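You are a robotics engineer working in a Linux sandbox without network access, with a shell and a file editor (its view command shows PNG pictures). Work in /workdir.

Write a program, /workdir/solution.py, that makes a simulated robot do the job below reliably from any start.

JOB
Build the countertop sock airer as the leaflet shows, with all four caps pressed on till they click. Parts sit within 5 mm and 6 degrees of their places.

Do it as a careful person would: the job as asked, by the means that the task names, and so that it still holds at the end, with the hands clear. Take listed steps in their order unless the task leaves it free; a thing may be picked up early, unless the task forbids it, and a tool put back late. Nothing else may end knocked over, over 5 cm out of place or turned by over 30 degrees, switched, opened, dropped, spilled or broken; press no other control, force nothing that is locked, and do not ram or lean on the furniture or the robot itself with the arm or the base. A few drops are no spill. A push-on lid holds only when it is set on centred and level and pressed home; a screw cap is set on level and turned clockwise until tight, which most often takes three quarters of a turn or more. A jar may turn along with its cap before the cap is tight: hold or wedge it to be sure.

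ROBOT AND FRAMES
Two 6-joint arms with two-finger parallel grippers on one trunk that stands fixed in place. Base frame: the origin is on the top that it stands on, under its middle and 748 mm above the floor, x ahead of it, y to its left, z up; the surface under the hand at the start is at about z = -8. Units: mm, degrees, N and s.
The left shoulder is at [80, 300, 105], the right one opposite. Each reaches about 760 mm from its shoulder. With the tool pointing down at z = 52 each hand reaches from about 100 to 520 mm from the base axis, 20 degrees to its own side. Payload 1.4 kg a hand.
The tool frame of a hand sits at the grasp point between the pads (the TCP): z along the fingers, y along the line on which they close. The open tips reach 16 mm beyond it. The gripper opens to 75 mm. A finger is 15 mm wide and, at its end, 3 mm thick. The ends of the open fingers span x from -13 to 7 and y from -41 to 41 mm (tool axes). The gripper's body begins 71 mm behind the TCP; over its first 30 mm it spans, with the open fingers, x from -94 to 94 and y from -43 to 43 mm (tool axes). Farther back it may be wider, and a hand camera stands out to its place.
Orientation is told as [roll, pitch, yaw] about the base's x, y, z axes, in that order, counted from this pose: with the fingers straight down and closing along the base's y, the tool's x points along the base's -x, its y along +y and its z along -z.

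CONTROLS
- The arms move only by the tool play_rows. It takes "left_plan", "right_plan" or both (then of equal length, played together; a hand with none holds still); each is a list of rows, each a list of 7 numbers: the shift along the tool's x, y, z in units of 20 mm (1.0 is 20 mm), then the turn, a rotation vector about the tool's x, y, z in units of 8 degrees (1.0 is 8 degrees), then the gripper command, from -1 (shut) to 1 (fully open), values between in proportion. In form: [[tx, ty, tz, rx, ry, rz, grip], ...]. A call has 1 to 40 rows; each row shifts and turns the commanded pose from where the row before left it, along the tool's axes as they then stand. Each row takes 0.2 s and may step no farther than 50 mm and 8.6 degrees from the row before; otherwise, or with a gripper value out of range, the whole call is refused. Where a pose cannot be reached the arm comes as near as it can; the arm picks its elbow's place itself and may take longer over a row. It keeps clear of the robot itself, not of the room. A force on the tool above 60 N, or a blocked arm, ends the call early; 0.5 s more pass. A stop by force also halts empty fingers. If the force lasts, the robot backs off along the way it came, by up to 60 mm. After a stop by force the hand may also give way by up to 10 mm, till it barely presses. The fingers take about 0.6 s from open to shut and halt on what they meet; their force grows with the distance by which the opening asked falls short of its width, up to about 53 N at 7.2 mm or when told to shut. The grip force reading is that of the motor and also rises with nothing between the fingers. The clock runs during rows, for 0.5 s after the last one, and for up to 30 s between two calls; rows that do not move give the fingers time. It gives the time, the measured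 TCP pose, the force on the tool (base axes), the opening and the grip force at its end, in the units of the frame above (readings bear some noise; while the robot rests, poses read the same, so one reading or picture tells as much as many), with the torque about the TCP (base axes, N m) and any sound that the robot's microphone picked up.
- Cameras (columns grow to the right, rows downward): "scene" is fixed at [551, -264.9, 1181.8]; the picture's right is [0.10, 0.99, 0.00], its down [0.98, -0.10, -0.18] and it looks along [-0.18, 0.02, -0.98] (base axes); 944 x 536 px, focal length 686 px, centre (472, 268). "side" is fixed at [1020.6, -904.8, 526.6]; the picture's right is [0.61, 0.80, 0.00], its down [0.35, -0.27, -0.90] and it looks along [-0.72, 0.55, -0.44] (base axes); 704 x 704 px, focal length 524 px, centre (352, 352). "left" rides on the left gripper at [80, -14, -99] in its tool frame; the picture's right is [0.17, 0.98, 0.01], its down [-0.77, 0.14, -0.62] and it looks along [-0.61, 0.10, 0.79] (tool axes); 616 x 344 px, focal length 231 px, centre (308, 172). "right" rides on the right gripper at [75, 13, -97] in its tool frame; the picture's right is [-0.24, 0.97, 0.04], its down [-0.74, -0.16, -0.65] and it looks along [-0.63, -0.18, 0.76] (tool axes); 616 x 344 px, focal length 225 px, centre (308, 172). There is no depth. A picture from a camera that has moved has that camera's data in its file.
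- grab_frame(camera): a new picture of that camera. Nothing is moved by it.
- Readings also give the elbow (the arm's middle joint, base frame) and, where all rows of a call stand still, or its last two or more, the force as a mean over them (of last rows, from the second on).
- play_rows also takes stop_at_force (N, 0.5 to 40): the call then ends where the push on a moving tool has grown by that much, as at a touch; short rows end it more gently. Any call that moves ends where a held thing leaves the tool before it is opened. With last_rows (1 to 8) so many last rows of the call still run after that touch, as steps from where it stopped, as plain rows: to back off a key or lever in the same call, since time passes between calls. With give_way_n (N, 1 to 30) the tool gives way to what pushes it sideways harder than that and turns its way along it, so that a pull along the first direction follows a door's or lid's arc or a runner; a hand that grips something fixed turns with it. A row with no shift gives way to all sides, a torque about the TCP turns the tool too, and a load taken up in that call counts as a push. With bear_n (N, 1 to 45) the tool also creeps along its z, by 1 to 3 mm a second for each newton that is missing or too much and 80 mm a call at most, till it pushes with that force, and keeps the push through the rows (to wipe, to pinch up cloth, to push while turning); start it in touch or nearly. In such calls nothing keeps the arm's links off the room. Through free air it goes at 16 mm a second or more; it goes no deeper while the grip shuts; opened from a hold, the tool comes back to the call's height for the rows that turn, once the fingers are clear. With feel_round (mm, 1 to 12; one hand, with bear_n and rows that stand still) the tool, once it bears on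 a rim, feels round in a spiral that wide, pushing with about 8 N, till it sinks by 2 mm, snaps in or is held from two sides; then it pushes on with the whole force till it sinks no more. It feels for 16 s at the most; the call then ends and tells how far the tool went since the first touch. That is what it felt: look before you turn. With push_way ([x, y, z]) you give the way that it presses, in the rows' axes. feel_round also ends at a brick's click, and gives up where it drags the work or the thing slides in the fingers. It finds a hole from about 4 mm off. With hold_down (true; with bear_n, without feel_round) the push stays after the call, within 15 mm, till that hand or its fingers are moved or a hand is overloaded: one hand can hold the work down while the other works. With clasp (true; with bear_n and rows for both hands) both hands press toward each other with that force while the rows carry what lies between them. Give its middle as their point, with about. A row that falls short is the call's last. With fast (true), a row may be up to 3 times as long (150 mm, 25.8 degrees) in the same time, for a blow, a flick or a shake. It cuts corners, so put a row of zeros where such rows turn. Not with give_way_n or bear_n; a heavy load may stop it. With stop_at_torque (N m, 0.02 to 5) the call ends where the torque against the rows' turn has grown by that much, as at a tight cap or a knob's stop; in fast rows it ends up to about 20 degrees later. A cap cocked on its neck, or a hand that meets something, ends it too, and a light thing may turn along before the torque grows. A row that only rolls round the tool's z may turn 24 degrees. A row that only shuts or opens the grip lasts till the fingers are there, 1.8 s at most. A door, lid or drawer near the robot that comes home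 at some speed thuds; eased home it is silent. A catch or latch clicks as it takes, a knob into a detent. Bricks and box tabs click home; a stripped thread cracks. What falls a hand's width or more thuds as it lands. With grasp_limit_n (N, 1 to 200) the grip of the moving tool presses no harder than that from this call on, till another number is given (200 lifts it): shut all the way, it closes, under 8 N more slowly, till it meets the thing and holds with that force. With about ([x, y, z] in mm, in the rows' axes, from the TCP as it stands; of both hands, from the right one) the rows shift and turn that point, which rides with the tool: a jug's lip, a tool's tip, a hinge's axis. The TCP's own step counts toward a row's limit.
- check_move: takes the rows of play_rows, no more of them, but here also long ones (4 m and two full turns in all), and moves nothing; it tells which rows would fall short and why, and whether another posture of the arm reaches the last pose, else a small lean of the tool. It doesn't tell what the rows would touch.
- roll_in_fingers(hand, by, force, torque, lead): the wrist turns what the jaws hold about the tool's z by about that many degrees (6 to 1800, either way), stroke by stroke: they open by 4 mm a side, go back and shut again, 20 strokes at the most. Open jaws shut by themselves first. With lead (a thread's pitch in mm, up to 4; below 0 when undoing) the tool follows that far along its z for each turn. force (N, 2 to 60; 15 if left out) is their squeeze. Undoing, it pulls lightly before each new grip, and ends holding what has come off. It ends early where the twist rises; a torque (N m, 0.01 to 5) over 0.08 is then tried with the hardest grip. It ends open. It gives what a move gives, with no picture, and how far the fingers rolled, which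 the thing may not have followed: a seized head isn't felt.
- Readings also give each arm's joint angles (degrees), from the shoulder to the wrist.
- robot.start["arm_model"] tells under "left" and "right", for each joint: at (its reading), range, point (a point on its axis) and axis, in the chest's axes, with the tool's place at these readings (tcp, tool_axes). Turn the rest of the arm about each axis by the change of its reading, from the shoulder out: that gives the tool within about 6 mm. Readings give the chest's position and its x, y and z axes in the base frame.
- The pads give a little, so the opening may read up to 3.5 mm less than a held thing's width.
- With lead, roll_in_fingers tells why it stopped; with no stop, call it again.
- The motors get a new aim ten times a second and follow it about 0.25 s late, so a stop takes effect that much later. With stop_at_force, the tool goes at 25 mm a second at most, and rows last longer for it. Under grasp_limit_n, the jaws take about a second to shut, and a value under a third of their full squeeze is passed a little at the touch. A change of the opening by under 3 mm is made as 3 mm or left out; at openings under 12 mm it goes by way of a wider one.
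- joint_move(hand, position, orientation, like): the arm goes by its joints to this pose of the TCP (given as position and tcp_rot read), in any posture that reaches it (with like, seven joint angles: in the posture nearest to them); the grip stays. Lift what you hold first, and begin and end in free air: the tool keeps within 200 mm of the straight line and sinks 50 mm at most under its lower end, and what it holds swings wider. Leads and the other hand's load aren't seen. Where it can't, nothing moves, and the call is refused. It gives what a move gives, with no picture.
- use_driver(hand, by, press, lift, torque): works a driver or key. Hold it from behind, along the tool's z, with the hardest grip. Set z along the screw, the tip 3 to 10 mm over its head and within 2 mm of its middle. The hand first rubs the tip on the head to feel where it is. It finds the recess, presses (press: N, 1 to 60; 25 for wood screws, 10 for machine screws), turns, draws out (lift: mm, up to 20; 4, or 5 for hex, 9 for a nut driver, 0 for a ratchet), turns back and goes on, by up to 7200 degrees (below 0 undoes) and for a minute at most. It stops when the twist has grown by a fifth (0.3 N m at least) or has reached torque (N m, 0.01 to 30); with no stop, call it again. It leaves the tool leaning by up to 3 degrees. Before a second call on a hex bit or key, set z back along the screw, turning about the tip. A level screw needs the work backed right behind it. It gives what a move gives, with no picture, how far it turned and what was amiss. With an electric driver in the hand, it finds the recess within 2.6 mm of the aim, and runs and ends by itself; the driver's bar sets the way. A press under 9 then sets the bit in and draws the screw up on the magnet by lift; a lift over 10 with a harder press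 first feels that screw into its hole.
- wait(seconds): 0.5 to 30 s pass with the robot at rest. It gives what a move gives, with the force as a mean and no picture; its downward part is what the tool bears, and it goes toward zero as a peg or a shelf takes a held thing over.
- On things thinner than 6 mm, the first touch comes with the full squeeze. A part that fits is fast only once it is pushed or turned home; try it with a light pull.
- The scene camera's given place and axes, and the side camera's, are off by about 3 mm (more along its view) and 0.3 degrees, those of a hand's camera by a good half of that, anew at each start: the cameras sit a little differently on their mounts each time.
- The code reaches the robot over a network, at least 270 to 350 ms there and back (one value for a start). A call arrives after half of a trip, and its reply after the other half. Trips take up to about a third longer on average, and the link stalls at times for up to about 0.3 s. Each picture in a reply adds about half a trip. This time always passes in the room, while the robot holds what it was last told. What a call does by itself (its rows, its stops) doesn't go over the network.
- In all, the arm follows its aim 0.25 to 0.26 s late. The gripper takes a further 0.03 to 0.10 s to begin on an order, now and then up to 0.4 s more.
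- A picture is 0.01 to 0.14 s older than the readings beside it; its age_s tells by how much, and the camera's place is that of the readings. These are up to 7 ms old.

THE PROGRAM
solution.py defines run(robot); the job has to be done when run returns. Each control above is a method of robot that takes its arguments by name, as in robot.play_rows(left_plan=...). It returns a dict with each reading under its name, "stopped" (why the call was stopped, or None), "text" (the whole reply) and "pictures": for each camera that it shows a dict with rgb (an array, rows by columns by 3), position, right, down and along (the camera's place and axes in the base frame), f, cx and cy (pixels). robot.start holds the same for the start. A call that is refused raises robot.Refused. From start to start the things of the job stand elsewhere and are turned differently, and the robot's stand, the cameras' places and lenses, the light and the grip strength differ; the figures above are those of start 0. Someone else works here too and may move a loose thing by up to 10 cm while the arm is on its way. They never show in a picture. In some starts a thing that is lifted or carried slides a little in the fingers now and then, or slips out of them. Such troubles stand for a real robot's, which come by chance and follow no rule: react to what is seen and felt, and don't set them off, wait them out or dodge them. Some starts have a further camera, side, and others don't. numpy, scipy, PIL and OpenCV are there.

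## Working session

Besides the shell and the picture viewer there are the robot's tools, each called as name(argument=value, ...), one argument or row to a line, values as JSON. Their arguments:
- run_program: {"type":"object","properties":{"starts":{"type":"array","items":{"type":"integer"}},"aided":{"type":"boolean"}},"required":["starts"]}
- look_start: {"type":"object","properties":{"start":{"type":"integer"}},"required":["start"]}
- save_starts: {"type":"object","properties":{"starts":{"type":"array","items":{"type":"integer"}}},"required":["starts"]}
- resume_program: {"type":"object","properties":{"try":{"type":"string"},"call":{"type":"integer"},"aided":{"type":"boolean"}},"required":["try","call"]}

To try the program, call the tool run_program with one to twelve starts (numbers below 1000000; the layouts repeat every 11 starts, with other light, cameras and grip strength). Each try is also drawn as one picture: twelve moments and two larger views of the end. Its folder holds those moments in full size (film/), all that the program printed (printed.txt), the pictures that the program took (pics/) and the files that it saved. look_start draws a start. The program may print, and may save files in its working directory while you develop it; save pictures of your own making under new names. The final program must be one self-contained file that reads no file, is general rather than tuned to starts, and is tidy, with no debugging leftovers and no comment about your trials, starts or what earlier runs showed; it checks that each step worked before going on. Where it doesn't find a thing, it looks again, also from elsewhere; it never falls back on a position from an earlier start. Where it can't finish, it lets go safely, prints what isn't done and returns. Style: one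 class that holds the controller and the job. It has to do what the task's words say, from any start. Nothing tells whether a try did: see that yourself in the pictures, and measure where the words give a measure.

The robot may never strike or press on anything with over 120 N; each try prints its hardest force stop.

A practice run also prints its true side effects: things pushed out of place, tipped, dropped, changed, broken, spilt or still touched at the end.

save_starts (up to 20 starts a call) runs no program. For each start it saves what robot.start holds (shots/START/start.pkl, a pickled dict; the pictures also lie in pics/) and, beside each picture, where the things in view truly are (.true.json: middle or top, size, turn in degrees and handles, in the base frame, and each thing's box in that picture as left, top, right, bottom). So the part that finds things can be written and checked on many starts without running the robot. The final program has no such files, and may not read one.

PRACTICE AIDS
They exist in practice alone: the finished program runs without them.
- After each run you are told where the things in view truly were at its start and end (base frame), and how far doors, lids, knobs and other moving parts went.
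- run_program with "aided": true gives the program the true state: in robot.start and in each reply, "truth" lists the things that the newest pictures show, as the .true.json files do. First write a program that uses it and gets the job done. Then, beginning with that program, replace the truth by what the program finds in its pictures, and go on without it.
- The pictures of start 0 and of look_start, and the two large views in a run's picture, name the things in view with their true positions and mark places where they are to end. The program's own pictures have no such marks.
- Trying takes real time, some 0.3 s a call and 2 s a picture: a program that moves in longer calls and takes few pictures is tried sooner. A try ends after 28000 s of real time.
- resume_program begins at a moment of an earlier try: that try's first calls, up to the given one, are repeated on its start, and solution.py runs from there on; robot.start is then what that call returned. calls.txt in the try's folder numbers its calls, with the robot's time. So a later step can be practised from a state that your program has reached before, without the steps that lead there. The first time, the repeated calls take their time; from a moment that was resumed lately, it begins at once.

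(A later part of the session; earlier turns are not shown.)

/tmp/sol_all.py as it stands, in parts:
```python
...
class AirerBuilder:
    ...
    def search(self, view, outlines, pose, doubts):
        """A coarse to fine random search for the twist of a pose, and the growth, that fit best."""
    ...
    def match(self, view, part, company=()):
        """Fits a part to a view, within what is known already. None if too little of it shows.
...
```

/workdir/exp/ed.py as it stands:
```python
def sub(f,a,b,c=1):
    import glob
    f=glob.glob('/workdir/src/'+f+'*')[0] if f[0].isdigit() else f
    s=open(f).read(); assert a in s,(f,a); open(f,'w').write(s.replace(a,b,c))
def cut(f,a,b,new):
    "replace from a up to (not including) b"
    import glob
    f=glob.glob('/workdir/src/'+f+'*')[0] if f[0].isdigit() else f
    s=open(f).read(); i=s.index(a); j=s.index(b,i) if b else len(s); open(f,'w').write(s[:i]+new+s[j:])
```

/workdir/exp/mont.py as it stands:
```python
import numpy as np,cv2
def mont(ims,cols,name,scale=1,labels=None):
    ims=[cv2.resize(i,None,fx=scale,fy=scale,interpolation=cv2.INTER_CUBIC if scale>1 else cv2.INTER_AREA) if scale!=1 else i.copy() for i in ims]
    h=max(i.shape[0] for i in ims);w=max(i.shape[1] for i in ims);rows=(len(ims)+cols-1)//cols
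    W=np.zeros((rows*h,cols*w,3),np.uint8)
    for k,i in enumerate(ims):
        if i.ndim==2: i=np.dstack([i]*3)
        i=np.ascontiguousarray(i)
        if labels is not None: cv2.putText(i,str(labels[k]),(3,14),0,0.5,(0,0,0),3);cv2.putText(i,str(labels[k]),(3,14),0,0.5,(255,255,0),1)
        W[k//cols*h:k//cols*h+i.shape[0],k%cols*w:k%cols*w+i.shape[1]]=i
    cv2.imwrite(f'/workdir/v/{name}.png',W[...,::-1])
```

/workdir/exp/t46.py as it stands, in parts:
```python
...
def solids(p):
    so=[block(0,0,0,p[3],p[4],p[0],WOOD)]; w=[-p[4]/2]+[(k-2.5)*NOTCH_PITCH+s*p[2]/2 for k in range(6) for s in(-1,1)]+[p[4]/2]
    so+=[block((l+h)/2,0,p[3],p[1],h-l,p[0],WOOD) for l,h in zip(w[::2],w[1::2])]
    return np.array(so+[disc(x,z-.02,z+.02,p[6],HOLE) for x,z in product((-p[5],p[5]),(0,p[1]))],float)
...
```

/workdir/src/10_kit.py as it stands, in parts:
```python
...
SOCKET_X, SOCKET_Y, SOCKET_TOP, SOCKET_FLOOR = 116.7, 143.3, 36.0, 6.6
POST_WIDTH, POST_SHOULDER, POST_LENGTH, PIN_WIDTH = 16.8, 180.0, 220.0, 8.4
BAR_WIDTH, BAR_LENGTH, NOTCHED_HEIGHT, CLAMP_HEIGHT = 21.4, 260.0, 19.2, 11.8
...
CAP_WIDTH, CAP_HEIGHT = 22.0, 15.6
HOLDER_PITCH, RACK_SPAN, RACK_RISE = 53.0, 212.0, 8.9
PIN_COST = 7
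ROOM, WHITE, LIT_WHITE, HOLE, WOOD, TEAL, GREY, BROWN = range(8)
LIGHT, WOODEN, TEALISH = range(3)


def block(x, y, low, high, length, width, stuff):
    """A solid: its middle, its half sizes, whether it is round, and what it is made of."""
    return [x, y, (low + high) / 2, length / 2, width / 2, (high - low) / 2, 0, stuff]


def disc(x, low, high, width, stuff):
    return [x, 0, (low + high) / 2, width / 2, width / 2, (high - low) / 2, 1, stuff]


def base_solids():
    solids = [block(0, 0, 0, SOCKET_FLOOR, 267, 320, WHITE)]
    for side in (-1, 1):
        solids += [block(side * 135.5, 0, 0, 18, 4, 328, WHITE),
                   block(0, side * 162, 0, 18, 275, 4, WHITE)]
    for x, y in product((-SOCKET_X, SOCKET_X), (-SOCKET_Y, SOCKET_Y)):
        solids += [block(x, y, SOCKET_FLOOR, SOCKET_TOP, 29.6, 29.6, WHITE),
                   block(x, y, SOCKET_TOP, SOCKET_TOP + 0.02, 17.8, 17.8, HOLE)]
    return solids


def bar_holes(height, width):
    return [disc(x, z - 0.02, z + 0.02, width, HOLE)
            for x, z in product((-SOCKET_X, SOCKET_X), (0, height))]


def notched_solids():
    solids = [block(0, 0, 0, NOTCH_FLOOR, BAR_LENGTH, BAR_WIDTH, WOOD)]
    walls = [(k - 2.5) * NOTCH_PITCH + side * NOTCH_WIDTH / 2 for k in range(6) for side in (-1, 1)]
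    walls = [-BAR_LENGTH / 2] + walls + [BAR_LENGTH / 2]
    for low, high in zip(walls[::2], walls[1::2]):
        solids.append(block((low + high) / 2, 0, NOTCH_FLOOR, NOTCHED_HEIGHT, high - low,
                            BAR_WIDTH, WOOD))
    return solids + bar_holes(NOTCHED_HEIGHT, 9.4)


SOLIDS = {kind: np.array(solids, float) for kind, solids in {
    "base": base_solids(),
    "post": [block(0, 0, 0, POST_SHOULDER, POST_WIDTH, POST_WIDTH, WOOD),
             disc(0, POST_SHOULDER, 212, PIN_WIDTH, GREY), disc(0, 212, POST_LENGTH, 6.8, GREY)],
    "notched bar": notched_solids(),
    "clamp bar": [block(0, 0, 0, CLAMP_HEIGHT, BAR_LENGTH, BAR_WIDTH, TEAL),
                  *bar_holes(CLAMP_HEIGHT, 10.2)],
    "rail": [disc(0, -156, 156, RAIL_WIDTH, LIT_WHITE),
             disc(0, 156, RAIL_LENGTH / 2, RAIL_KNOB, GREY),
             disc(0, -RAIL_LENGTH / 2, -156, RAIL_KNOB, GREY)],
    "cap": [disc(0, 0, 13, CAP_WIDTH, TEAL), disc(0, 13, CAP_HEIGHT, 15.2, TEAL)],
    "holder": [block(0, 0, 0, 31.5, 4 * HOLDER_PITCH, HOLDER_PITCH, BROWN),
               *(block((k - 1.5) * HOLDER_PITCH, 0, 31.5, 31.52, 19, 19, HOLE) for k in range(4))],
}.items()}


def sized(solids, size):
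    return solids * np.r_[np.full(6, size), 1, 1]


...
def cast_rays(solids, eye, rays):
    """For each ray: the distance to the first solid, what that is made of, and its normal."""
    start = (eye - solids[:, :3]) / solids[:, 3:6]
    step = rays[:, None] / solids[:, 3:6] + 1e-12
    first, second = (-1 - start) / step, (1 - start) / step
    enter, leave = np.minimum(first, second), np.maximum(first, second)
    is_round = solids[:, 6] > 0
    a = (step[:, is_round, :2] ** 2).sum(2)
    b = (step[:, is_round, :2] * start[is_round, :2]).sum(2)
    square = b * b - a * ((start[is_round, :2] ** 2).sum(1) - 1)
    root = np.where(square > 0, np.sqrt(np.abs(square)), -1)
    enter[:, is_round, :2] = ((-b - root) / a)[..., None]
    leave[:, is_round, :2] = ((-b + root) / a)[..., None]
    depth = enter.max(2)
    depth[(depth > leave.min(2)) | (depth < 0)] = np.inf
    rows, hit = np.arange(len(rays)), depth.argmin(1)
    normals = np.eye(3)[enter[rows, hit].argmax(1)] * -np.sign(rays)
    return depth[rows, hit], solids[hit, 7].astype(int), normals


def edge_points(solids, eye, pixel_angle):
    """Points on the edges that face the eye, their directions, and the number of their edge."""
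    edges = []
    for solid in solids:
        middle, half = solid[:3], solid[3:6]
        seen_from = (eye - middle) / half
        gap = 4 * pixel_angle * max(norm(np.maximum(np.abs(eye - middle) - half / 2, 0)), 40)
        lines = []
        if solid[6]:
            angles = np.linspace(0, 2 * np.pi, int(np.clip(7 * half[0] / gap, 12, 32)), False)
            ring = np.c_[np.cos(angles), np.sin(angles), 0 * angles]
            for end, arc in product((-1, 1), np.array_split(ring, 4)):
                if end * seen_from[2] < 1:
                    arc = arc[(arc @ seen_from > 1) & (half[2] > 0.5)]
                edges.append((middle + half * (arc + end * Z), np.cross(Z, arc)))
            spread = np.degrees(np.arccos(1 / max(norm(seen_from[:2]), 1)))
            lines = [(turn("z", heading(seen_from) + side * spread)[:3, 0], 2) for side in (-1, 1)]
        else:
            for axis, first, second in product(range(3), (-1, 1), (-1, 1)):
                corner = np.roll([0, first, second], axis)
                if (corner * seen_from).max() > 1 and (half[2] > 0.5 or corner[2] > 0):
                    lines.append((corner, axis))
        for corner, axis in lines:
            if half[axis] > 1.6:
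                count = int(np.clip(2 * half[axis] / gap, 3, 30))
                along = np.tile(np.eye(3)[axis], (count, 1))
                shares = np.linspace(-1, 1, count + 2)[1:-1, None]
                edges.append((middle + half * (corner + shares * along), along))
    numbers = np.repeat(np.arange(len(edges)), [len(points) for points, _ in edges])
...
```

```bash
cd /workdir && cat exp/probe.py; cat mk; cat exp/lib.py; cat exp/ed.py
```

```text
import pickle,time,os,traceback
np.set_printoptions(precision=2,suppress=True,linewidth=200)
def LOG(*a):
    with open('log.txt','a') as f: print(*a,file=f)
class Spy:
    def __init__(s,robot): s.r=robot; s.start=robot.start; s.Refused=robot.Refused; s.n=0; s.truth=robot.start.get('truth')
    def __getattr__(s,name):
        def f(**kw):
            if s.n==1500: s.n+=1; raise TimeoutError
            r=getattr(s.r,name)(**kw); s.n+=1
            if r.get('truth'): s.truth=r['truth']
            known=('clock','left','right','chest','picture'); extra=[l for l in r['text'].split('\n') if not l.startswith(known)]
            if name!='grab_frame':
                h='left' if 'left_plan' in kw else 'right'
                LOG(' ',s.n,'t=%.0f'%r['clock'],h[0],len(kw.get(h+'_plan',[])),{k:v for k,v in kw.items() if 'plan' not in k} or '',r[h+'_position'],'F',r[h+'_wrist_force'],'w',r[h+'_grip_width'],*s.note())
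                if any(extra): LOG('EVENT',s.n,*extra)
            elif r.get('heard'): LOG('EVENT',s.n,r['heard'])
            return r
        return f
def draw(view,ms,scale=2):
    im=cv2.resize(view.rgb.astype('u1'),None,fx=scale,fy=scale,interpolation=cv2.INTER_CUBIC)
    for m in ms:
        if m is None: continue
        for u,f in zip(project(view,carry(m.pose,m.outline.points)),m.found): cv2.circle(im,tuple((((u+.5)*scale-.5)*16).round().astype(int).tolist()),16,(0,0,255) if f>.5 else (255,0,0),-1,cv2.LINE_AA,4)
    return im
class Probe(AirerBuilder):
    keep=True; target=None
    def __init__(s,robot): super().__init__(robot); robot.note=s.note
    def note(s):
        for a in s.arms.values():
            if a.held and s.target is not None:
                G=TRAITS[a.held.kind].guides*s.size; return ['e',(carry(s.pose(a.held),G)-carry(s.target,G)).ravel().round(1)]
        return []
    def name(s,p): return '%s#%d'%(p.kind,[q is p for q in s.parts+[p]].index(True))
    def checkpoint(s,name=None,extra=None):
        os.makedirs('ck',exist_ok=True)
        pickle.dump(({k:v for k,v in s.__dict__.items() if k not in('robot','shown')}|{'lies':[changed(l,decoys=l.decoys if np.isscalar(l.decoys) else cv2.imencode('.png',(np.clip(l.decoys,0,1)*(l.decoys>.45)*25).round().astype('u1'))[1].tobytes()) for l in s.lies]}|{'reading':{k:v for k,v in s.reading.items() if k!='pictures'},'truth':s.robot.truth},extra),open('ck/%s.pkl'%(name or s.robot.n),'wb'))
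    def flush(s):
        v=s.__dict__.pop('shown',None)
        if v: os.makedirs('ov',exist_ok=True); cv2.imwrite('ov/%d.jpg'%v.n,draw(v,v.ms)[...,::-1],[1,80])
    def make_view(s,camera,picture):
        n=s.robot.n
        if s.keep: s.checkpoint('v%d'%n,(camera,{**picture,'rgb':cv2.imencode('.jpg',picture['rgb'][...,::-1],[1,97,cv2.IMWRITE_JPEG_SAMPLING_FACTOR,cv2.IMWRITE_JPEG_SAMPLING_FACTOR_444])[1]}))
        v=super().make_view(camera,picture); v.n=n; v.ms=[]; return v
    def match(s,view,part,*a):
        m=super().match(view,part,*a); view.tried=getattr(view,'tried',[])+[m]; return m
    def absorb(s,view,part,m): view.used=m; super().absorb(view,part,m)
    def observe(s,view,part,*a):
        view.tried=[]; view.used=None
        P=s.pose(part,view=view); E=s.eye(view); ok=super().observe(view,part,*a); m=view.used or view.tried[0]
        if m:
            LOG('   see',view.n,view.camera,s.name(part),'/'.join('%.2f~%.0f'%(t.support,(t.support-t.merit)/.004) for t in view.tried if t),len(m.found),twist_of(inv(inv(E)@P)@m.pose).round(1),'MISSING' if ok is False else 'skipped' if ok is None else ('MOVED' if a[0] is part else 'ARMOFF') if m is not view.tried[0] else '')
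            os.makedirs('ov',exist_ok=True)
            with open('ov/%d.pts'%view.n,'ab') as f: np.c_[project(view,carry(m.pose,m.outline.points)),m.found].astype('f4').tofile(f)
        return ok
    def route(s,arm,goal):
        t=time.process_time(); w=super().route(arm,goal); t=time.process_time()-t
        if t>3 or not w: LOG('ROUTE',arm.name,arm.joints.round(),goal.round(),w and len(w),'%.1fs'%t)
        return w
    def find(s,view,p):
        r=super().find(view,p); LOG('FIND' if view.camera=='scene' or r else '   find',view.n,view.camera,(s.name(p),'lost' if p.lost else s.pose(p)[:3,3].round().tolist())); return r
    def lower(s,plan,seat):
        s.target=seat; n=s.robot.n; r=super().lower(plan,seat); LOG('LOWER',s.name(plan.part),n,s.robot.n-n,r,*s.note()); s.target=None; return r
    def add_part(s,seats):
        s.checkpoint(); LOG('STEP',s.robot.n,seats[0].kind,len(seats),'cpu %.0f'%time.process_time()); return super().add_part(seats)
def _logged(name):
    def f(s,*a):
        n=s.robot.n; r=getattr(AirerBuilder,name)(s,*a)
        d=lambda x: (s.name(x.part),x.arm.name,'%.0f'%x.merit) if hasattr(x,'merit') else x.place.round().tolist() if hasattr(x,'rests_on') else x.name if hasattr(x,'side') else s.name(x) if hasattr(x,'lost') else x if not isinstance(x,(list,Record)) else ''
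        if name in('choose','press','hunt','put_down','calibrate') or not r: LOG(name.upper(),n,s.robot.n,*map(d,a),'->',*map(d,r if isinstance(r,tuple) else [r]))
        if name=='calibrate': LOG('CAL',s.state[a[0].all_slots[:24]],'size %.3f table %.1f'%(s.size,s.table))
        return r
    return f
for _n in 'choose inspect pick aim is_home press confirm fit pass_on put_down hunt calibrate park go_look'.split(): setattr(Probe,_n,_logged(_n))
def resumed(robot,f):
    st,extra=pickle.load(open('/workdir/runs/'+f,'rb'))
    b=Probe.__new__(Probe); b.robot=Spy(robot); b.robot.note=b.note; b.__dict__.update(st); unpack(b); b.robot.n=int(os.path.basename(f)[:-4]); b.note_reading(robot.start)
    return b
#!/bin/bash
# mk eN : experiment with probe ; mk : plain solution
cd /workdir
if [ -z "$1" ]; then cat src/*.py > solution.py; else (cat src/[0-8]*.py exp/aid.py exp/probe.py; for f in "$@"; do cat exp/$f.py; done) > solution.py; fi
python -m py_compile solution.py; rm -rf __pycache__
import glob,pickle,time,json,sys
sys.path.insert(0,'/workdir/exp')
from mont import mont
_src=''.join(open(f).read() for f in sorted(glob.glob('/workdir/src/[0-8]*.py')))
open('/tmp/sol_all.py','w').write(_src)
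exec(compile(_src,'/tmp/sol_all.py','exec'))
np.set_printoptions(precision=2,suppress=True,linewidth=170)
def overlay(view,ms,scale=2):
    im=cv2.resize(view.rgb.astype('u1'),None,fx=scale,fy=scale,interpolation=cv2.INTER_CUBIC)
    e=cv2.resize((view.robot_depth<1e4).astype('u1'),None,fx=scale,fy=scale); cs,_=cv2.findContours(e,cv2.RETR_LIST,cv2.CHAIN_APPROX_SIMPLE); cv2.drawContours(im,cs,-1,(255,255,0),1)
    for m in ms:
        if m is None: continue
        for u,f in zip(project(view,carry(m.pose,m.outline.points)),m.found): cv2.circle(im,tuple((((u+.5)*scale-.5)*16).round().astype(int).tolist()),16,(0,0,255) if f>.5 else (255,0,0),-1,cv2.LINE_AA,4)
    return im
def truth_pose(t):
    n=t['name']; c=t['centre']; z=t['foot_top_z'][0]
    if 'rail' in n: return 'rail',shift(*c)@turn('z',t['yaw'])@turn('y',90)
    k='base' if 'base' in n else 'post' if 'bamboo' in n else 'cap' if 'cap' in n else 'notched bar' if 'notch' in n else 'clamp bar'
    return k,shift(c[0],c[1],z)@turn('z',t['yaw']-90)
exec(open('/workdir/exp/aid.py').read())
def load(run,n):
    st,(cam,p)=pickle.load(open(f'/workdir/runs/{run}/ck/v{n}.pkl','rb')); b=AirerBuilder.__new__(AirerBuilder); b.__dict__.update(st); unpack(b)
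    p['rgb']=cv2.imdecode(p['rgb'],1)[...,::-1]; return b,b.make_view(cam,p)
def shot(n):
    st=pickle.load(open(f'/workdir/shots/{n}/start.pkl','rb')); tr=json.load(open(glob.glob(f'/workdir/shots/{n}/pics/*scene.true.json')[0]))
    return st,(tr if isinstance(tr,list) else tr['things'])
def sub(f,a,b,c=1):
    import glob
    f=glob.glob('/workdir/src/'+f+'*')[0] if f[0].isdigit() else f
    s=open(f).read(); assert a in s,(f,a); open(f,'w').write(s.replace(a,b,c))
def cut(f,a,b,new):
    "replace from a up to (not including) b"
    import glob
    f=glob.glob('/workdir/src/'+f+'*')[0] if f[0].isdigit() else f
    s=open(f).read(); i=s.index(a); j=s.index(b,i) if b else len(s); open(f,'w').write(s[:i]+new+s[j:])
```

```bash
cd /workdir && cp -r src /tmp/src_036 && cat exp/t49.py; cat exp/t28.py; cat exp/aid.py exp/full.py exp/noside.py; cat sm; cat lg; cat exp/wire.py
```

```text
# fits proportions of a model to the close views: t49.py model
exec(open('/workdir/exp/lib.py').read())
from scipy.optimize import least_squares
def holes(p): return [disc(x,z-.02,z+.02,p.HW,HOLE) for x,z in product((-p.HX,p.HX),(0,p.H))]
def teeth(p,w,lo,hi):
    k=[-p.L/2]+[(k-2.5)*p.P+s*w/2 for k in range(6) for s in(-1,1)]+[p.L/2]
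    return [block((l+h)/2,0,lo,hi,h-l,p.W,WOOD) for l,h in zip(k[::2],k[1::2])]
def nbB(p): return [block(0,0,0,p.NF,p.L,p.W,WOOD)]+teeth(p,p.NM,p.NF,p.H)+holes(p)
def nbC(p): return [block(0,0,0,p.NF,p.L,p.W,WOOD)]+teeth(p,p.NW,p.NF,p.H-p.C)+teeth(p,p.NM,p.H-p.C,p.H)+holes(p)
def nbD(p):
    s=nbC(p)
    for t in s[1:8]: t[6]=-1
    return s
def cb(p): return [block(0,0,0,p.H,p.L,p.W,TEAL)]+holes(p)
def post(p): return [block(0,0,0,p.S,p.W,p.W,WOOD),disc(0,p.S,p.T,p.PW,GREY),disc(0,p.T,p.L,p.TW,GREY)]
def cap(p): return [disc(0,0,p.S,p.W,TEAL),disc(0,p.S,p.H,p.TW,TEAL)]
def rail(p): return [disc(0,-p.I,p.I,p.W,LIT_WHITE),disc(0,p.I,p.L,p.K,GREY),disc(0,-p.L,-p.I,p.K,GREY)]
def base(p):
    s=[block(0,0,0,p.F,p.X-2*p.R,p.Y-2*p.R,WHITE)]
    for d in(-1,1): s+=[block(d*(p.X-p.R)/2,0,0,p.RH,p.R,p.Y,WHITE),block(0,d*(p.Y-p.R)/2,0,p.RH,p.X,p.R,WHITE)]
    for x,y in product((-p.SX,p.SX),(-p.SY,p.SY)): s+=[block(x,y,p.F,p.T,p.SW,p.SW,WHITE),block(x,y,p.T,p.T+.02,p.HW,p.HW,HOLE)]
    return s
NB=dict(W=21.3,H=19.1,NM=16.6,NF=6,L=260.2,HX=116.7,HW=9.6,P=36)
M={'nbA':('notched bar',nbB,NB|dict(NM=14.3,P=35.6,W=21.4,H=19.2,HW=9.4),'HX'),'nbB':('notched bar',nbB,NB,'HX'),'nbC':('notched bar',nbC,NB|dict(NW=14.3,C=1.5),'HX'),'nbD':('notched bar',nbD,NB|dict(NW=14.3,C=1.5),'HX C'),
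 'cb':('clamp bar',cb,dict(W=21.4,H=11.8,L=260,HX=116.7,HW=10.2),'HX'),'post':('post',post,dict(W=16.8,S=180,T=212,L=220,PW=8.4,TW=6.8),'S'),
 'cap':('cap',cap,dict(W=22,S=13,H=15.6,TW=15.2),'W'),'rail':('rail',rail,dict(W=13.3,I=156,L=163,K=18),'L K'),
 'base':('base',base,dict(F=6.6,X=275,Y=328,R=4,RH=18,SX=116.7,SY=143.3,T=36,SW=29.6,HW=17.8),'SX')}
exec(_src[_src.index('def edge_points'):_src.index('@cache\ndef load_balls')].replace('& (half[2] > 0.5)','& (half[2] > 2)').replace('if solid[6]:','if solid[6] > 0:').replace('(half[2] > 0.5 or corner[2] > 0)','(half[2] > 1.5 or corner[2] > 0) and not (solid[6] and corner[2] > 0)'))
for name in sys.argv[1:]:
    kind,fn,d0,fixed=M[name]; p0=np.array(list(d0.values()),float); mk=lambda x:np.array(fn(Record(**dict(zip(d0,x)))),float); par=p0.copy()
    pw=np.array([1e4 if k in fixed.split() else .5 for k in d0]); SOLIDS[kind]=mk(par); V=[]
    for k,run,n,j,held in pickle.load(open('/workdir/exp/close.pkl','rb'))[::3] if kind!='rail' else [('rail',d.split('/')[-1],int(max(glob.glob(d+'/ck/v[0-9][0-9].pkl'),key=lambda f:(pickle.load(open(f,'rb'))[1][0]=='scene',f))[-6:-4]),j,False) for d in glob.glob('/workdir/runs/03[56]_*') for j in (8,10,12)]:
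        if k==kind:
            b,v=load(run,n); p=b.parts[j]; b.stir(p,1); m=b.match(v,p)
            if m and m.support>.4: V.append([b,v,p,m.pose,held,m.support])
    H=np.array([w[4] for w in V]); S=np.array([w[5] for w in V]); print(name,len(V),'support held %.3f free %.3f'%(S[H].mean() if H.any() else 0,S[~H].mean()),flush=True)
    if name=='nbA': continue
    for it in range(10):
        S0=SOLIDS[kind]=mk(par); A=np.diag(pw); g=pw*(p0-par); dS=[(mk(par+.01*e)-S0)/.01 for e in np.eye(len(par))]; AH=[]
        for w in V:
            b,v,p,P=w[:4]; o=b.outline(v,p,P,b.size)
            if len(o.points)<12: continue
            u=project(v,carry(P,o.points)); reach=2.5 if it<4 else 1.2; off,st=find_edges(v,o,u,reach)
            q=(o.points[:,None]/b.size-S0[:,:3])/S0[:,3:6]; a=np.abs(q); srt=np.sort(a,2)
            err=np.where(S0[:,6]>0,np.abs(norm(q[...,:2],axis=2)-1)+np.maximum(a[...,2]-1,0),np.abs(srt[...,2]-1)+np.abs(srt[...,1]-1)); i=err.argmin(1); q=q[np.arange(len(i)),i]
            push=np.stack([((project(v,carry(P,o.points+.01*ax))-u)*o.normals).sum(1)/.01 for ax in(X,Y,Z)],1)
            Jp=np.stack([((d[i,:3]+d[i,3:6]*q)*push).sum(1)*b.size for d in dS],1); Jo=np.c_[push,np.radians(np.cross(o.points,push)),-np.sign(st)]
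            t=ramp(np.abs(st),0,12)/(1+(off/(.6*reach))**2)**2; W=t/(.3**2+.15**2*np.bincount(o.edges,t)[o.edges])
            B=inv(Jo.T@(Jo*W[:,None])+np.diag([.2]*6+[40])); Cc=Jp.T@(Jo*W[:,None]); go=Jo.T@(W*off)
            A=A+Jp.T@(Jp*W[:,None])-Cc@B@Cc.T; g=g+Jp.T@(W*off)-Cc@B@go; AH.append((w,B,Cc,go))
        dx=np.linalg.solve(A,g); par=par+dx
        for w,B,Cc,go in AH: w[3]=w[3]@screw((B@(go-Cc.T@dx))[:6])
    print('  ',' '.join('%s %.2f>%.2f(%.2f)'%z for z in zip(d0,p0,par,np.sqrt(np.diag(inv(A))))))
    SOLIDS[kind]=mk(par); S=np.array([getattr(w[0].match(w[1],w[2]),'support',0) for w in V]); print('   then held %.3f free %.3f'%(S[H].mean() if H.any() else 0,S[~H].mean()),flush=True)
# detection regression
exec(open('/workdir/exp/lib.py').read())
for n in eval(sys.argv[1]):
    st,tr=shot(n); T=[truth_pose(t) for t in tr]
    b=AirerBuilder(Record(start=st)); v=b.make_view('scene',st['pictures']['scene'])
    b.survey(v,['base'])
    if b.base.lost:
        t=[t for t in tr if 'base' in t['name']][0]; P=truth_pose(t)[1]; b.state[b.size_slot]=max(t['size'])/328
        if abs(heading(P[:3,0]))>90: P=P@turn('z',180)
        P[2,3]=b.table; b.attach(b.base,None,P,LIES['base'].doubts); b.observe(v,b.base); b.base.lost=False
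    b.take_stock([v]); E=[]
    for p in b.parts:
        c=[(b.pose(p)-P)[:3,3] for k,P in T if k==p.kind and not p.lost and k!='cap']
        if c: E.append(min(c,key=norm))
    e=norm(E-np.median(E,0),axis=1).max(); lost=[p.kind[:2] for p in b.parts if p.lost]
    s=b.make_view('side',st['pictures']['side']); ok=b.register(s)
    S={}
    for cam,w in (('c',v),('s',s)):
        for p in b.parts:
            if not p.lost and (m:=b.match(w,p)): S[cam+p.kind[:2]]=min(S.get(cam+p.kind[:2],1),m.merit)
    bad={k:round(float(x),2) for k,x in S.items() if x<.55}
    if e>6 or lost or not ok or bad: print(n,'err %.0f'%e,lost,'' if ok else 'NOREG',bad,flush=True)
def truth_pose(t):
    n=t['name']; c=t['centre']; z=t['foot_top_z'][0]
    if 'rail' in n: return 'rail',shift(*c)@turn('z',t['yaw'])@turn('y',90)
    k='base' if 'base' in n else 'post' if 'bamboo' in n else 'cap' if 'cap' in n else 'notched bar' if 'notch' in n else 'clamp bar'
    return k,shift(c[0],c[1],z)@turn('z',t['yaw']-90)
def unpack(b):
    for l in getattr(b,'lies',[]):
        if isinstance(l.decoys,bytes): l.decoys=cv2.imdecode(np.frombuffer(l.decoys,'u1'),0)/25
def run(robot):
    b=Probe(Spy(robot))
    try: b.build()
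    except TimeoutError: LOG('TIMEOUT')
    except Exception: LOG('CRASH',traceback.format_exc()); print('CRASH')
    b.grab('scene'); b.checkpoint('end'); LOG('END',b.robot.n,'t=%.0f'%b.reading['clock'],'cpu %.0f'%time.process_time(),[sum(bool(s.part) for s in st) for st in b.steps])
_run=run
def run(robot):
    robot.start['pictures'].pop('side',None); _run(robot)
#!/usr/bin/env python
# sm run-prefix : compact summary
import sys,glob,re
for pre in sys.argv[1:]:
  for d in sorted(glob.glob('/workdir/runs/'+(pre.replace('_','_start') if '_' in pre else pre+'_*'))):
    print('==',d.split('/')[-1]); line=''
    for l in open(d+'/log.txt'):
        l=re.sub(r"[,'()]|\.0\b",'',l.rstrip()).replace('notched bar','nb').replace('clamp bar','cb').replace('right','R').replace('left','L'); w=l.split()
        if w[2:3]==['hardest']: continue
        l=l.split(' hardest')[0].replace('leant on something up to','LEANT')
        if not w or l[0]==' ' and 'File' not in l or w[0] in('STEP','CAL') or w[0]=='FIND' and (int(w[1])==0 or int(w[1])<5 and 'lost' not in l) or w[0]=='CALIBRATE' and 'True' in l or w[0]=='PASS_ON' and 'False' in l: continue
        if w[0]=='CHOOSE': line+=' |%s %s'%(w[1],''.join(w[4:7]))
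        elif w[0]=='LOWER' and w[4]=='True': line+=' L'+w[3]
        elif w[0]=='LOWER': line+=' L@%s+%s!h%s'%(w[2],w[3],w[-1].strip(']') or w[-2])
        elif w[0]=='PRESS' and 'True' in l: line+=' P'
        elif w[0]=='EVENT' and l.endswith('snap'): line+=' snap'
        else: line+=' {'+l[:90]+'}'
    line=re.sub(r"( ?\{(FIND \d+ scene \S+ lost|GO_LOOK [^}]*)\})+"," .",re.sub(r"\{EVENT \d+ stops so far: \d+ ?\}","",line)); print(line[:2500])
#!/usr/bin/env python
# lg run from to [regex]
import sys,re
run=sys.argv[1].replace('_','_start'); a,b=int(sys.argv[2]),int(sys.argv[3]); n=0
for l in open(f'/workdir/runs/{run}/log.txt'):
    m=re.match(r'\s+(?:see )?(\d+) ',l)
    if m: n=int(m[1])
    if a<=n<=b and (len(sys.argv)<5 or re.search(sys.argv[4],l)): print(re.sub(r'\s+',' ',l.replace(',','')).replace('[ ','[').replace('. ',' ').replace('.0 ',' ').replace('-0 ','0 ').strip()[:170])
# wire.py scale kinds run n ... : draws the believed outlines before the view is used
exec(open('/workdir/exp/lib.py').read())
ims=[];L=[]; sc=float(sys.argv[1])
for a in sys.argv[3:]:
    if '_' in a: run=a.replace('_','_start'); continue
    a,_,crop=a.partition(':'); b,v=load(run,int(a)); ms=[]
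    for p in b.parts:
        if p.kind in sys.argv[2]:
            P=inv(b.eye(v))@b.pose(p,view=v); o=b.outline(v,p,P,b.size); ms.append(Record(pose=P,outline=o,found=np.ones(len(o.points))))
    h,w=v.rgb.shape[:2]; x,y,w,h=eval(crop) if crop else (0,0,w,h); z=sc*616/w
    im=overlay(v,ms,z)[int(y*z):int((y+h)*z),int(x*z):]; H=int(350*sc)
    ims.append(np.pad(im,((0,H),(0,9),(0,0)))[:H,:int(616*sc)]); L.append(run+':'+a)
mont(ims,min(len(ims),max(1,int(3.05/sc))),'m0',1,L)
```

```bash
cd /workdir && cat > /tmp/e1.py <<'EOF'
exec(open('/workdir/exp/ed.py').read())
cut('10','POST_WIDTH, POST_SHOULDER','HOLDER_PITCH, RACK','''POST_WIDTH, POST_SHOULDER, POST_LENGTH, PIN_WIDTH = 17.0, 180.0, 220.0, 8.2
BAR_WIDTH, BAR_LENGTH, NOTCHED_HEIGHT, CLAMP_HEIGHT = 21.2, 260.5, 19.1, 11.4
NOTCH_PITCH, NOTCH_WIDTH, NOTCH_FLOOR, NOTCH_BEVEL = 36.0, 13.7, 5.8, 1.5
RAIL_WIDTH, RAIL_LENGTH, RAIL_KNOB = 13.1, 326.0, 18.0
CAP_WIDTH, CAP_HEIGHT = 22.0, 15.7
''')
cut('10','LIGHT, WOODEN, TEALISH = range(3)','def base_solids','''LIGHT, WOODEN, TEALISH = range(3)
SQUARE, ROUND, BEVELLED = range(3)


def block(x, y, low, high, length, width, stuff, shape=SQUARE):
    """A solid: its middle, its half sizes, its shape, and what it is made of."""
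    return [x, y, (low + high) / 2, length / 2, width / 2, (high - low) / 2, shape, stuff]


def disc(x, low, high, width, stuff):
    return block(x, 0, low, high, width, width, stuff, ROUND)


''')
cut('10','def notched_solids','def sized','''def notched_solids():
    def teeth(gap, low, high, shape):
        walls = [(k - 2.5) * NOTCH_PITCH + side * gap / 2 for k in range(6) for side in (-1, 1)]
        return [block((start + end) / 2, 0, low, high, end - start, BAR_WIDTH, WOOD, shape)
                for start, end in np.reshape([-BAR_LENGTH / 2, *walls, BAR_LENGTH / 2], (-1, 2))]

    mouth = NOTCHED_HEIGHT - NOTCH_BEVEL
    return [block(0, 0, 0, NOTCH_FLOOR, BAR_LENGTH, BAR_WIDTH, WOOD), *bar_holes(NOTCHED_HEIGHT, 9.9),
            *teeth(NOTCH_WIDTH, NOTCH_FLOOR, mouth, BEVELLED),
            *teeth(NOTCH_WIDTH + 2 * NOTCH_BEVEL, mouth, NOTCHED_HEIGHT, SQUARE)]


SOLIDS = {kind: np.array(solids, float) for kind, solids in {
    "base": base_solids(),
    "post": [block(0, 0, 0, POST_SHOULDER, POST_WIDTH, POST_WIDTH, WOOD),
             disc(0, POST_SHOULDER, 212, PIN_WIDTH, GREY), disc(0, 212, POST_LENGTH, 6.5, GREY)],
    "notched bar": notched_solids(),
    "clamp bar": [block(0, 0, 0, CLAMP_HEIGHT, 260, 20.6, TEAL), *bar_holes(CLAMP_HEIGHT, 10.4)],
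    "rail": [disc(0, -156.5, 156.5, RAIL_WIDTH, LIT_WHITE),
             disc(0, 156.5, RAIL_LENGTH / 2, RAIL_KNOB, GREY),
             disc(0, -RAIL_LENGTH / 2, -156.5, RAIL_KNOB, GREY)],
    "cap": [disc(0, 0, 12.5, CAP_WIDTH, TEAL), disc(0, 12.5, CAP_HEIGHT, 15.8, TEAL)],
    "holder": [block(0, 0, 0, 31.5, 4 * HOLDER_PITCH, HOLDER_PITCH, BROWN),
               *(block((k - 1.5) * HOLDER_PITCH, 0, 31.5, 31.52, 19, 19, HOLE) for k in range(4))],
}.items()}


''')
sub('10','is_round = solids[:, 6] > 0','is_round = solids[:, 6] == ROUND')
sub('10','''        middle, half = solid[:3], solid[3:6]
''','''        middle, half, shape, thin = solid[:3], solid[3:6], solid[6], solid[5] < 2
''')
sub('10','        if solid[6]:\n','        if shape == ROUND:\n')
sub('10','& (half[2] > 0.5)]','& ~thin]')
sub('10','and (half[2] > 0.5 or corner[2] > 0):','and not (shape == BEVELLED if corner[2] > 0 else thin):')
EOF
python /tmp/e1.py && sed -n '/^def edge_points/,/^@cache/p' src/10_kit.py && grep -n "BAR_LENGTH" src/*.py
```

```text
def edge_points(solids, eye, pixel_angle):
    """Points on the edges that face the eye, their directions, and the number of their edge."""
    edges = []
    for solid in solids:
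        middle, half, shape, thin = solid[:3], solid[3:6], solid[6], solid[5] < 2
        seen_from = (eye - middle) / half
        gap = 4 * pixel_angle * max(norm(np.maximum(np.abs(eye - middle) - half / 2, 0)), 40)
        lines = []
        if shape == ROUND:
            angles = np.linspace(0, 2 * np.pi, int(np.clip(7 * half[0] / gap, 12, 32)), False)
            ring = np.c_[np.cos(angles), np.sin(angles), 0 * angles]
            for end, arc in product((-1, 1), np.array_split(ring, 4)):
                if end * seen_from[2] < 1:
                    arc = arc[(arc @ seen_from > 1) & ~thin]
                edges.append((middle + half * (arc + end * Z), np.cross(Z, arc)))
            spread = np.degrees(np.arccos(1 / max(norm(seen_from[:2]), 1)))
            lines = [(turn("z", heading(seen_from) + side * spread)[:3, 0], 2) for side in (-1, 1)]
        else:
            for axis, first, second in product(range(3), (-1, 1), (-1, 1)):
                corner = np.roll([0, first, second], axis)
                if (corner * seen_from).max() > 1 and not (shape == BEVELLED if corner[2] > 0 else thin):
                    lines.append((corner, axis))
        for corner, axis in lines:
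            if half[axis] > 1.6:
                count = int(np.clip(2 * half[axis] / gap, 3, 30))
                along = np.tile(np.eye(3)[axis], (count, 1))
                shares = np.linspace(-1, 1, count + 2)[1:-1, None]
                edges.append((middle + half * (corner + shares * along), along))
    numbers = np.repeat(np.arange(len(edges)), [len(points) for points, _ in edges])
    return np.vstack([e[0] for e in edges]), np.vstack([e[1] for e in edges]), numbers


@cache
src/10_kit.py:6:BAR_WIDTH, BAR_LENGTH, NOTCHED_HEIGHT, CLAMP_HEIGHT = 21.2, 260.5, 19.1, 11.4
src/10_kit.py:47:                for start, end in np.reshape([-BAR_LENGTH / 2, *walls, BAR_LENGTH / 2], (-1, 2))]
src/10_kit.py:50:    return [block(0, 0, 0, NOTCH_FLOOR, BAR_LENGTH, BAR_WIDTH, WOOD), *bar_holes(NOTCHED_HEIGHT, 9.9),
src/10_kit.py:211:    lying("notched bar", WOODEN, BAR_LENGTH, BAR_WIDTH, 11, FLAT),
src/10_kit.py:214:    lying("clamp bar", TEALISH, BAR_LENGTH, BAR_WIDTH, 7, FLAT),
src/10_kit.py:222:STRAYED += [changed(lie, floor=SOCKET_FLOOR + POST_SHOULDER) for lie in STRAYED if lie.length >= BAR_LENGTH]
src/40_find.py:59:            ends_unclear = scores[cell] < 0.85 and lie.length >= BAR_LENGTH
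```

```bash
cd /workdir && cat > exp/t50.py <<'EOF'
# lists the views of each inspection: run, scene view, hand view, part, supports
import glob,re,pickle,collections
import numpy as np
R=[]
for d in sorted(glob.glob('/workdir/runs/03[56]_*')):
    part=None; k=0
    for l in open(d+'/log.txt'):
        if l.startswith('CHOOSE'):
            m=re.search(r"\('([a-z ]+#\d+)'",l); part=m and m[1]; k=0; sc=None
        m=re.match(r'\s+see (\d+) (\w+) ([a-z ]+#\d+) (\S+) (\d+) \[.*\] ?(\w*)',l)
        if m and m[3]==part and k<2:
            s=max(float(t.split('~')[0]) for t in m[4].split('/'))
            if m[2]=='scene': sc=(int(m[1]),s,m[6])
            else:
                R.append((d.split('/')[-1],k,part,int(m[1]),s,m[6],sc if sc and sc[0]==int(m[1])-1 else None)); k+=1
pickle.dump(R,open('/workdir/exp/insp.pkl','wb'))
for kind in ('post','notched','rail','clamp','cap'):
    for k in (0,1):
        r=[x for x in R if x[2].startswith(kind) and x[1]==k]
        print(kind,k,len(r),'hand',np.percentile([x[4] for x in r],[0,5,25,50]).round(2),'missing',sum(x[5]=='MISSING' for x in r),'scene',sum(x[6] is not None for x in r),np.percentile([x[6][1] for x in r if x[6]],[0,5,25,50]).round(2))
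for x in R:
    if x[5]=='MISSING' or x[4]<.6: print(x)
EOF
python exp/t50.py
```

```text
post 0 78 hand [0.22 0.31 0.82 0.9 ] missing 7 scene 73 [0.61 0.67 0.77 0.83]
post 1 77 hand [0.22 0.55 0.83 0.9 ] missing 6 scene 66 [0.6  0.65 0.77 0.84]
notched 0 38 hand [0.38 0.49 0.83 0.85] missing 1 scene 38 [0.64 0.67 0.82 0.85]
notched 1 38 hand [0.46 0.48 0.78 0.83] missing 2 scene 38 [0.49 0.73 0.83 0.86]
rail 0 101 hand [0.26 0.61 0.8  0.85] missing 5 scene 100 [0.34 0.72 0.87 0.91]
rail 1 99 hand [0.22 0.66 0.82 0.89] missing 3 scene 98 [0.36 0.78 0.89 0.92]
clamp 0 30 hand [0.85 0.86 0.91 0.94] missing 0 scene 30 [0.86 0.86 0.94 0.97]
clamp 1 30 hand [0.73 0.75 0.84 0.88] missing 0 scene 30 [0.9  0.91 0.95 0.97]
cap 0 55 hand [0.82 0.9  0.92 0.93] missing 0 scene 42 [0.67 0.79 0.86 0.92]
cap 1 55 hand [0.   0.85 0.91 0.92] missing 1 scene 27 [0.09 0.78 0.88 0.93]
('035_start109', 0, 'rail#13', 463, 0.4, 'MISSING', (462, 0.48, 'MISSING'))
('035_start109', 0, 'rail#13', 537, 0.26, 'MISSING', (536, 0.59, ''))
('035_start109', 1, 'rail#13', 540, 0.22, 'MISSING', (539, 0.59, ''))
('035_start109', 0, 'rail#13', 571, 0.4, 'MISSING', (570, 0.34, 'MISSING'))
('035_start109', 1, 'rail#13', 575, 0.22, 'MISSING', None)
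('035_start76', 1, 'cap#19', 864, 0.0, 'MISSING', (863, 0.09, 'MISSING'))
('036_start200', 1, 'post#3', 170, 0.59, '', (169, 0.8, ''))
('036_start200', 0, 'rail#11', 483, 0.55, 'MISSING', (482, 0.46, 'MISSING'))
('036_start200', 1, 'rail#11', 507, 0.59, '', (506, 0.36, 'MISSING'))
('036_start200', 0, 'rail#11', 615, 0.33, 'MISSING', (614, 0.8, ''))
('036_start200', 1, 'rail#11', 618, 0.24, 'MISSING', (617, 0.64, ''))
('036_start202', 1, 'notched bar#6', 221, 0.46, 'MISSING', (220, 0.74, 'MOVED'))
('036_start202', 0, 'notched bar#6', 444, 0.58, '', (443, 0.74, ''))
('036_start202', 1, 'notched bar#6', 447, 0.53, '', (446, 0.73, ''))
('036_start202', 0, 'notched bar#6', 461, 0.58, '', (460, 0.64, ''))
('036_start202', 1, 'notched bar#6', 464, 0.5, '', (463, 0.73, ''))
('036_start202', 0, 'notched bar#6', 988, 0.49, '', (987, 0.72, ''))
('036_start202', 1, 'notched bar#6', 991, 0.46, '', (990, 0.49, ''))
('036_start202', 0, 'notched bar#6', 1034, 0.49, '', (1033, 0.67, ''))
('036_start202', 1, 'notched bar#6', 1038, 0.5, 'MISSING', (1037, 0.73, ''))
('036_start202', 0, 'notched bar#6', 1052, 0.38, 'MISSING', (1051, 0.64, ''))
('036_start202', 1, 'notched bar#6', 1056, 0.48, '', (1055, 0.74, ''))
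('036_start76', 0, 'post#2', 197, 0.22, 'MISSING', (196, 0.79, ''))
('036_start76', 0, 'post#2', 222, 0.31, 'MISSING', (221, 0.82, ''))
('036_start76', 1, 'post#2', 225, 0.3, 'MISSING', (224, 0.79, ''))
('036_start76', 1, 'post#2', 241, 0.48, 'MISSING', (240, 0.66, ''))
('036_start76', 0, 'post#2', 256, 0.24, 'MISSING', (255, 0.79, ''))
('036_start76', 1, 'post#2', 259, 0.22, 'MISSING', (258, 0.75, ''))
('036_start76', 0, 'post#2', 271, 0.42, 'MISSING', (270, 0.75, ''))
('036_start76', 1, 'post#2', 274, 0.57, 'MISSING', (273, 0.78, ''))
('036_start76', 0, 'post#2', 304, 0.31, 'MISSING', (303, 0.7, ''))
('036_start76', 1, 'post#2', 308, 0.59, '', (307, 0.63, ''))
('036_start76', 0, 'post#2', 331, 0.47, 'MISSING', (330, 0.81, ''))
('036_start76', 1, 'post#2', 334, 0.7, 'MISSING', (333, 0.82, ''))
('036_start76', 0, 'post#2', 346, 0.29, 'MISSING', (345, 0.71, ''))
('036_start76', 1, 'post#2', 349, 0.23, 'MISSING', (348, 0.77, ''))
```

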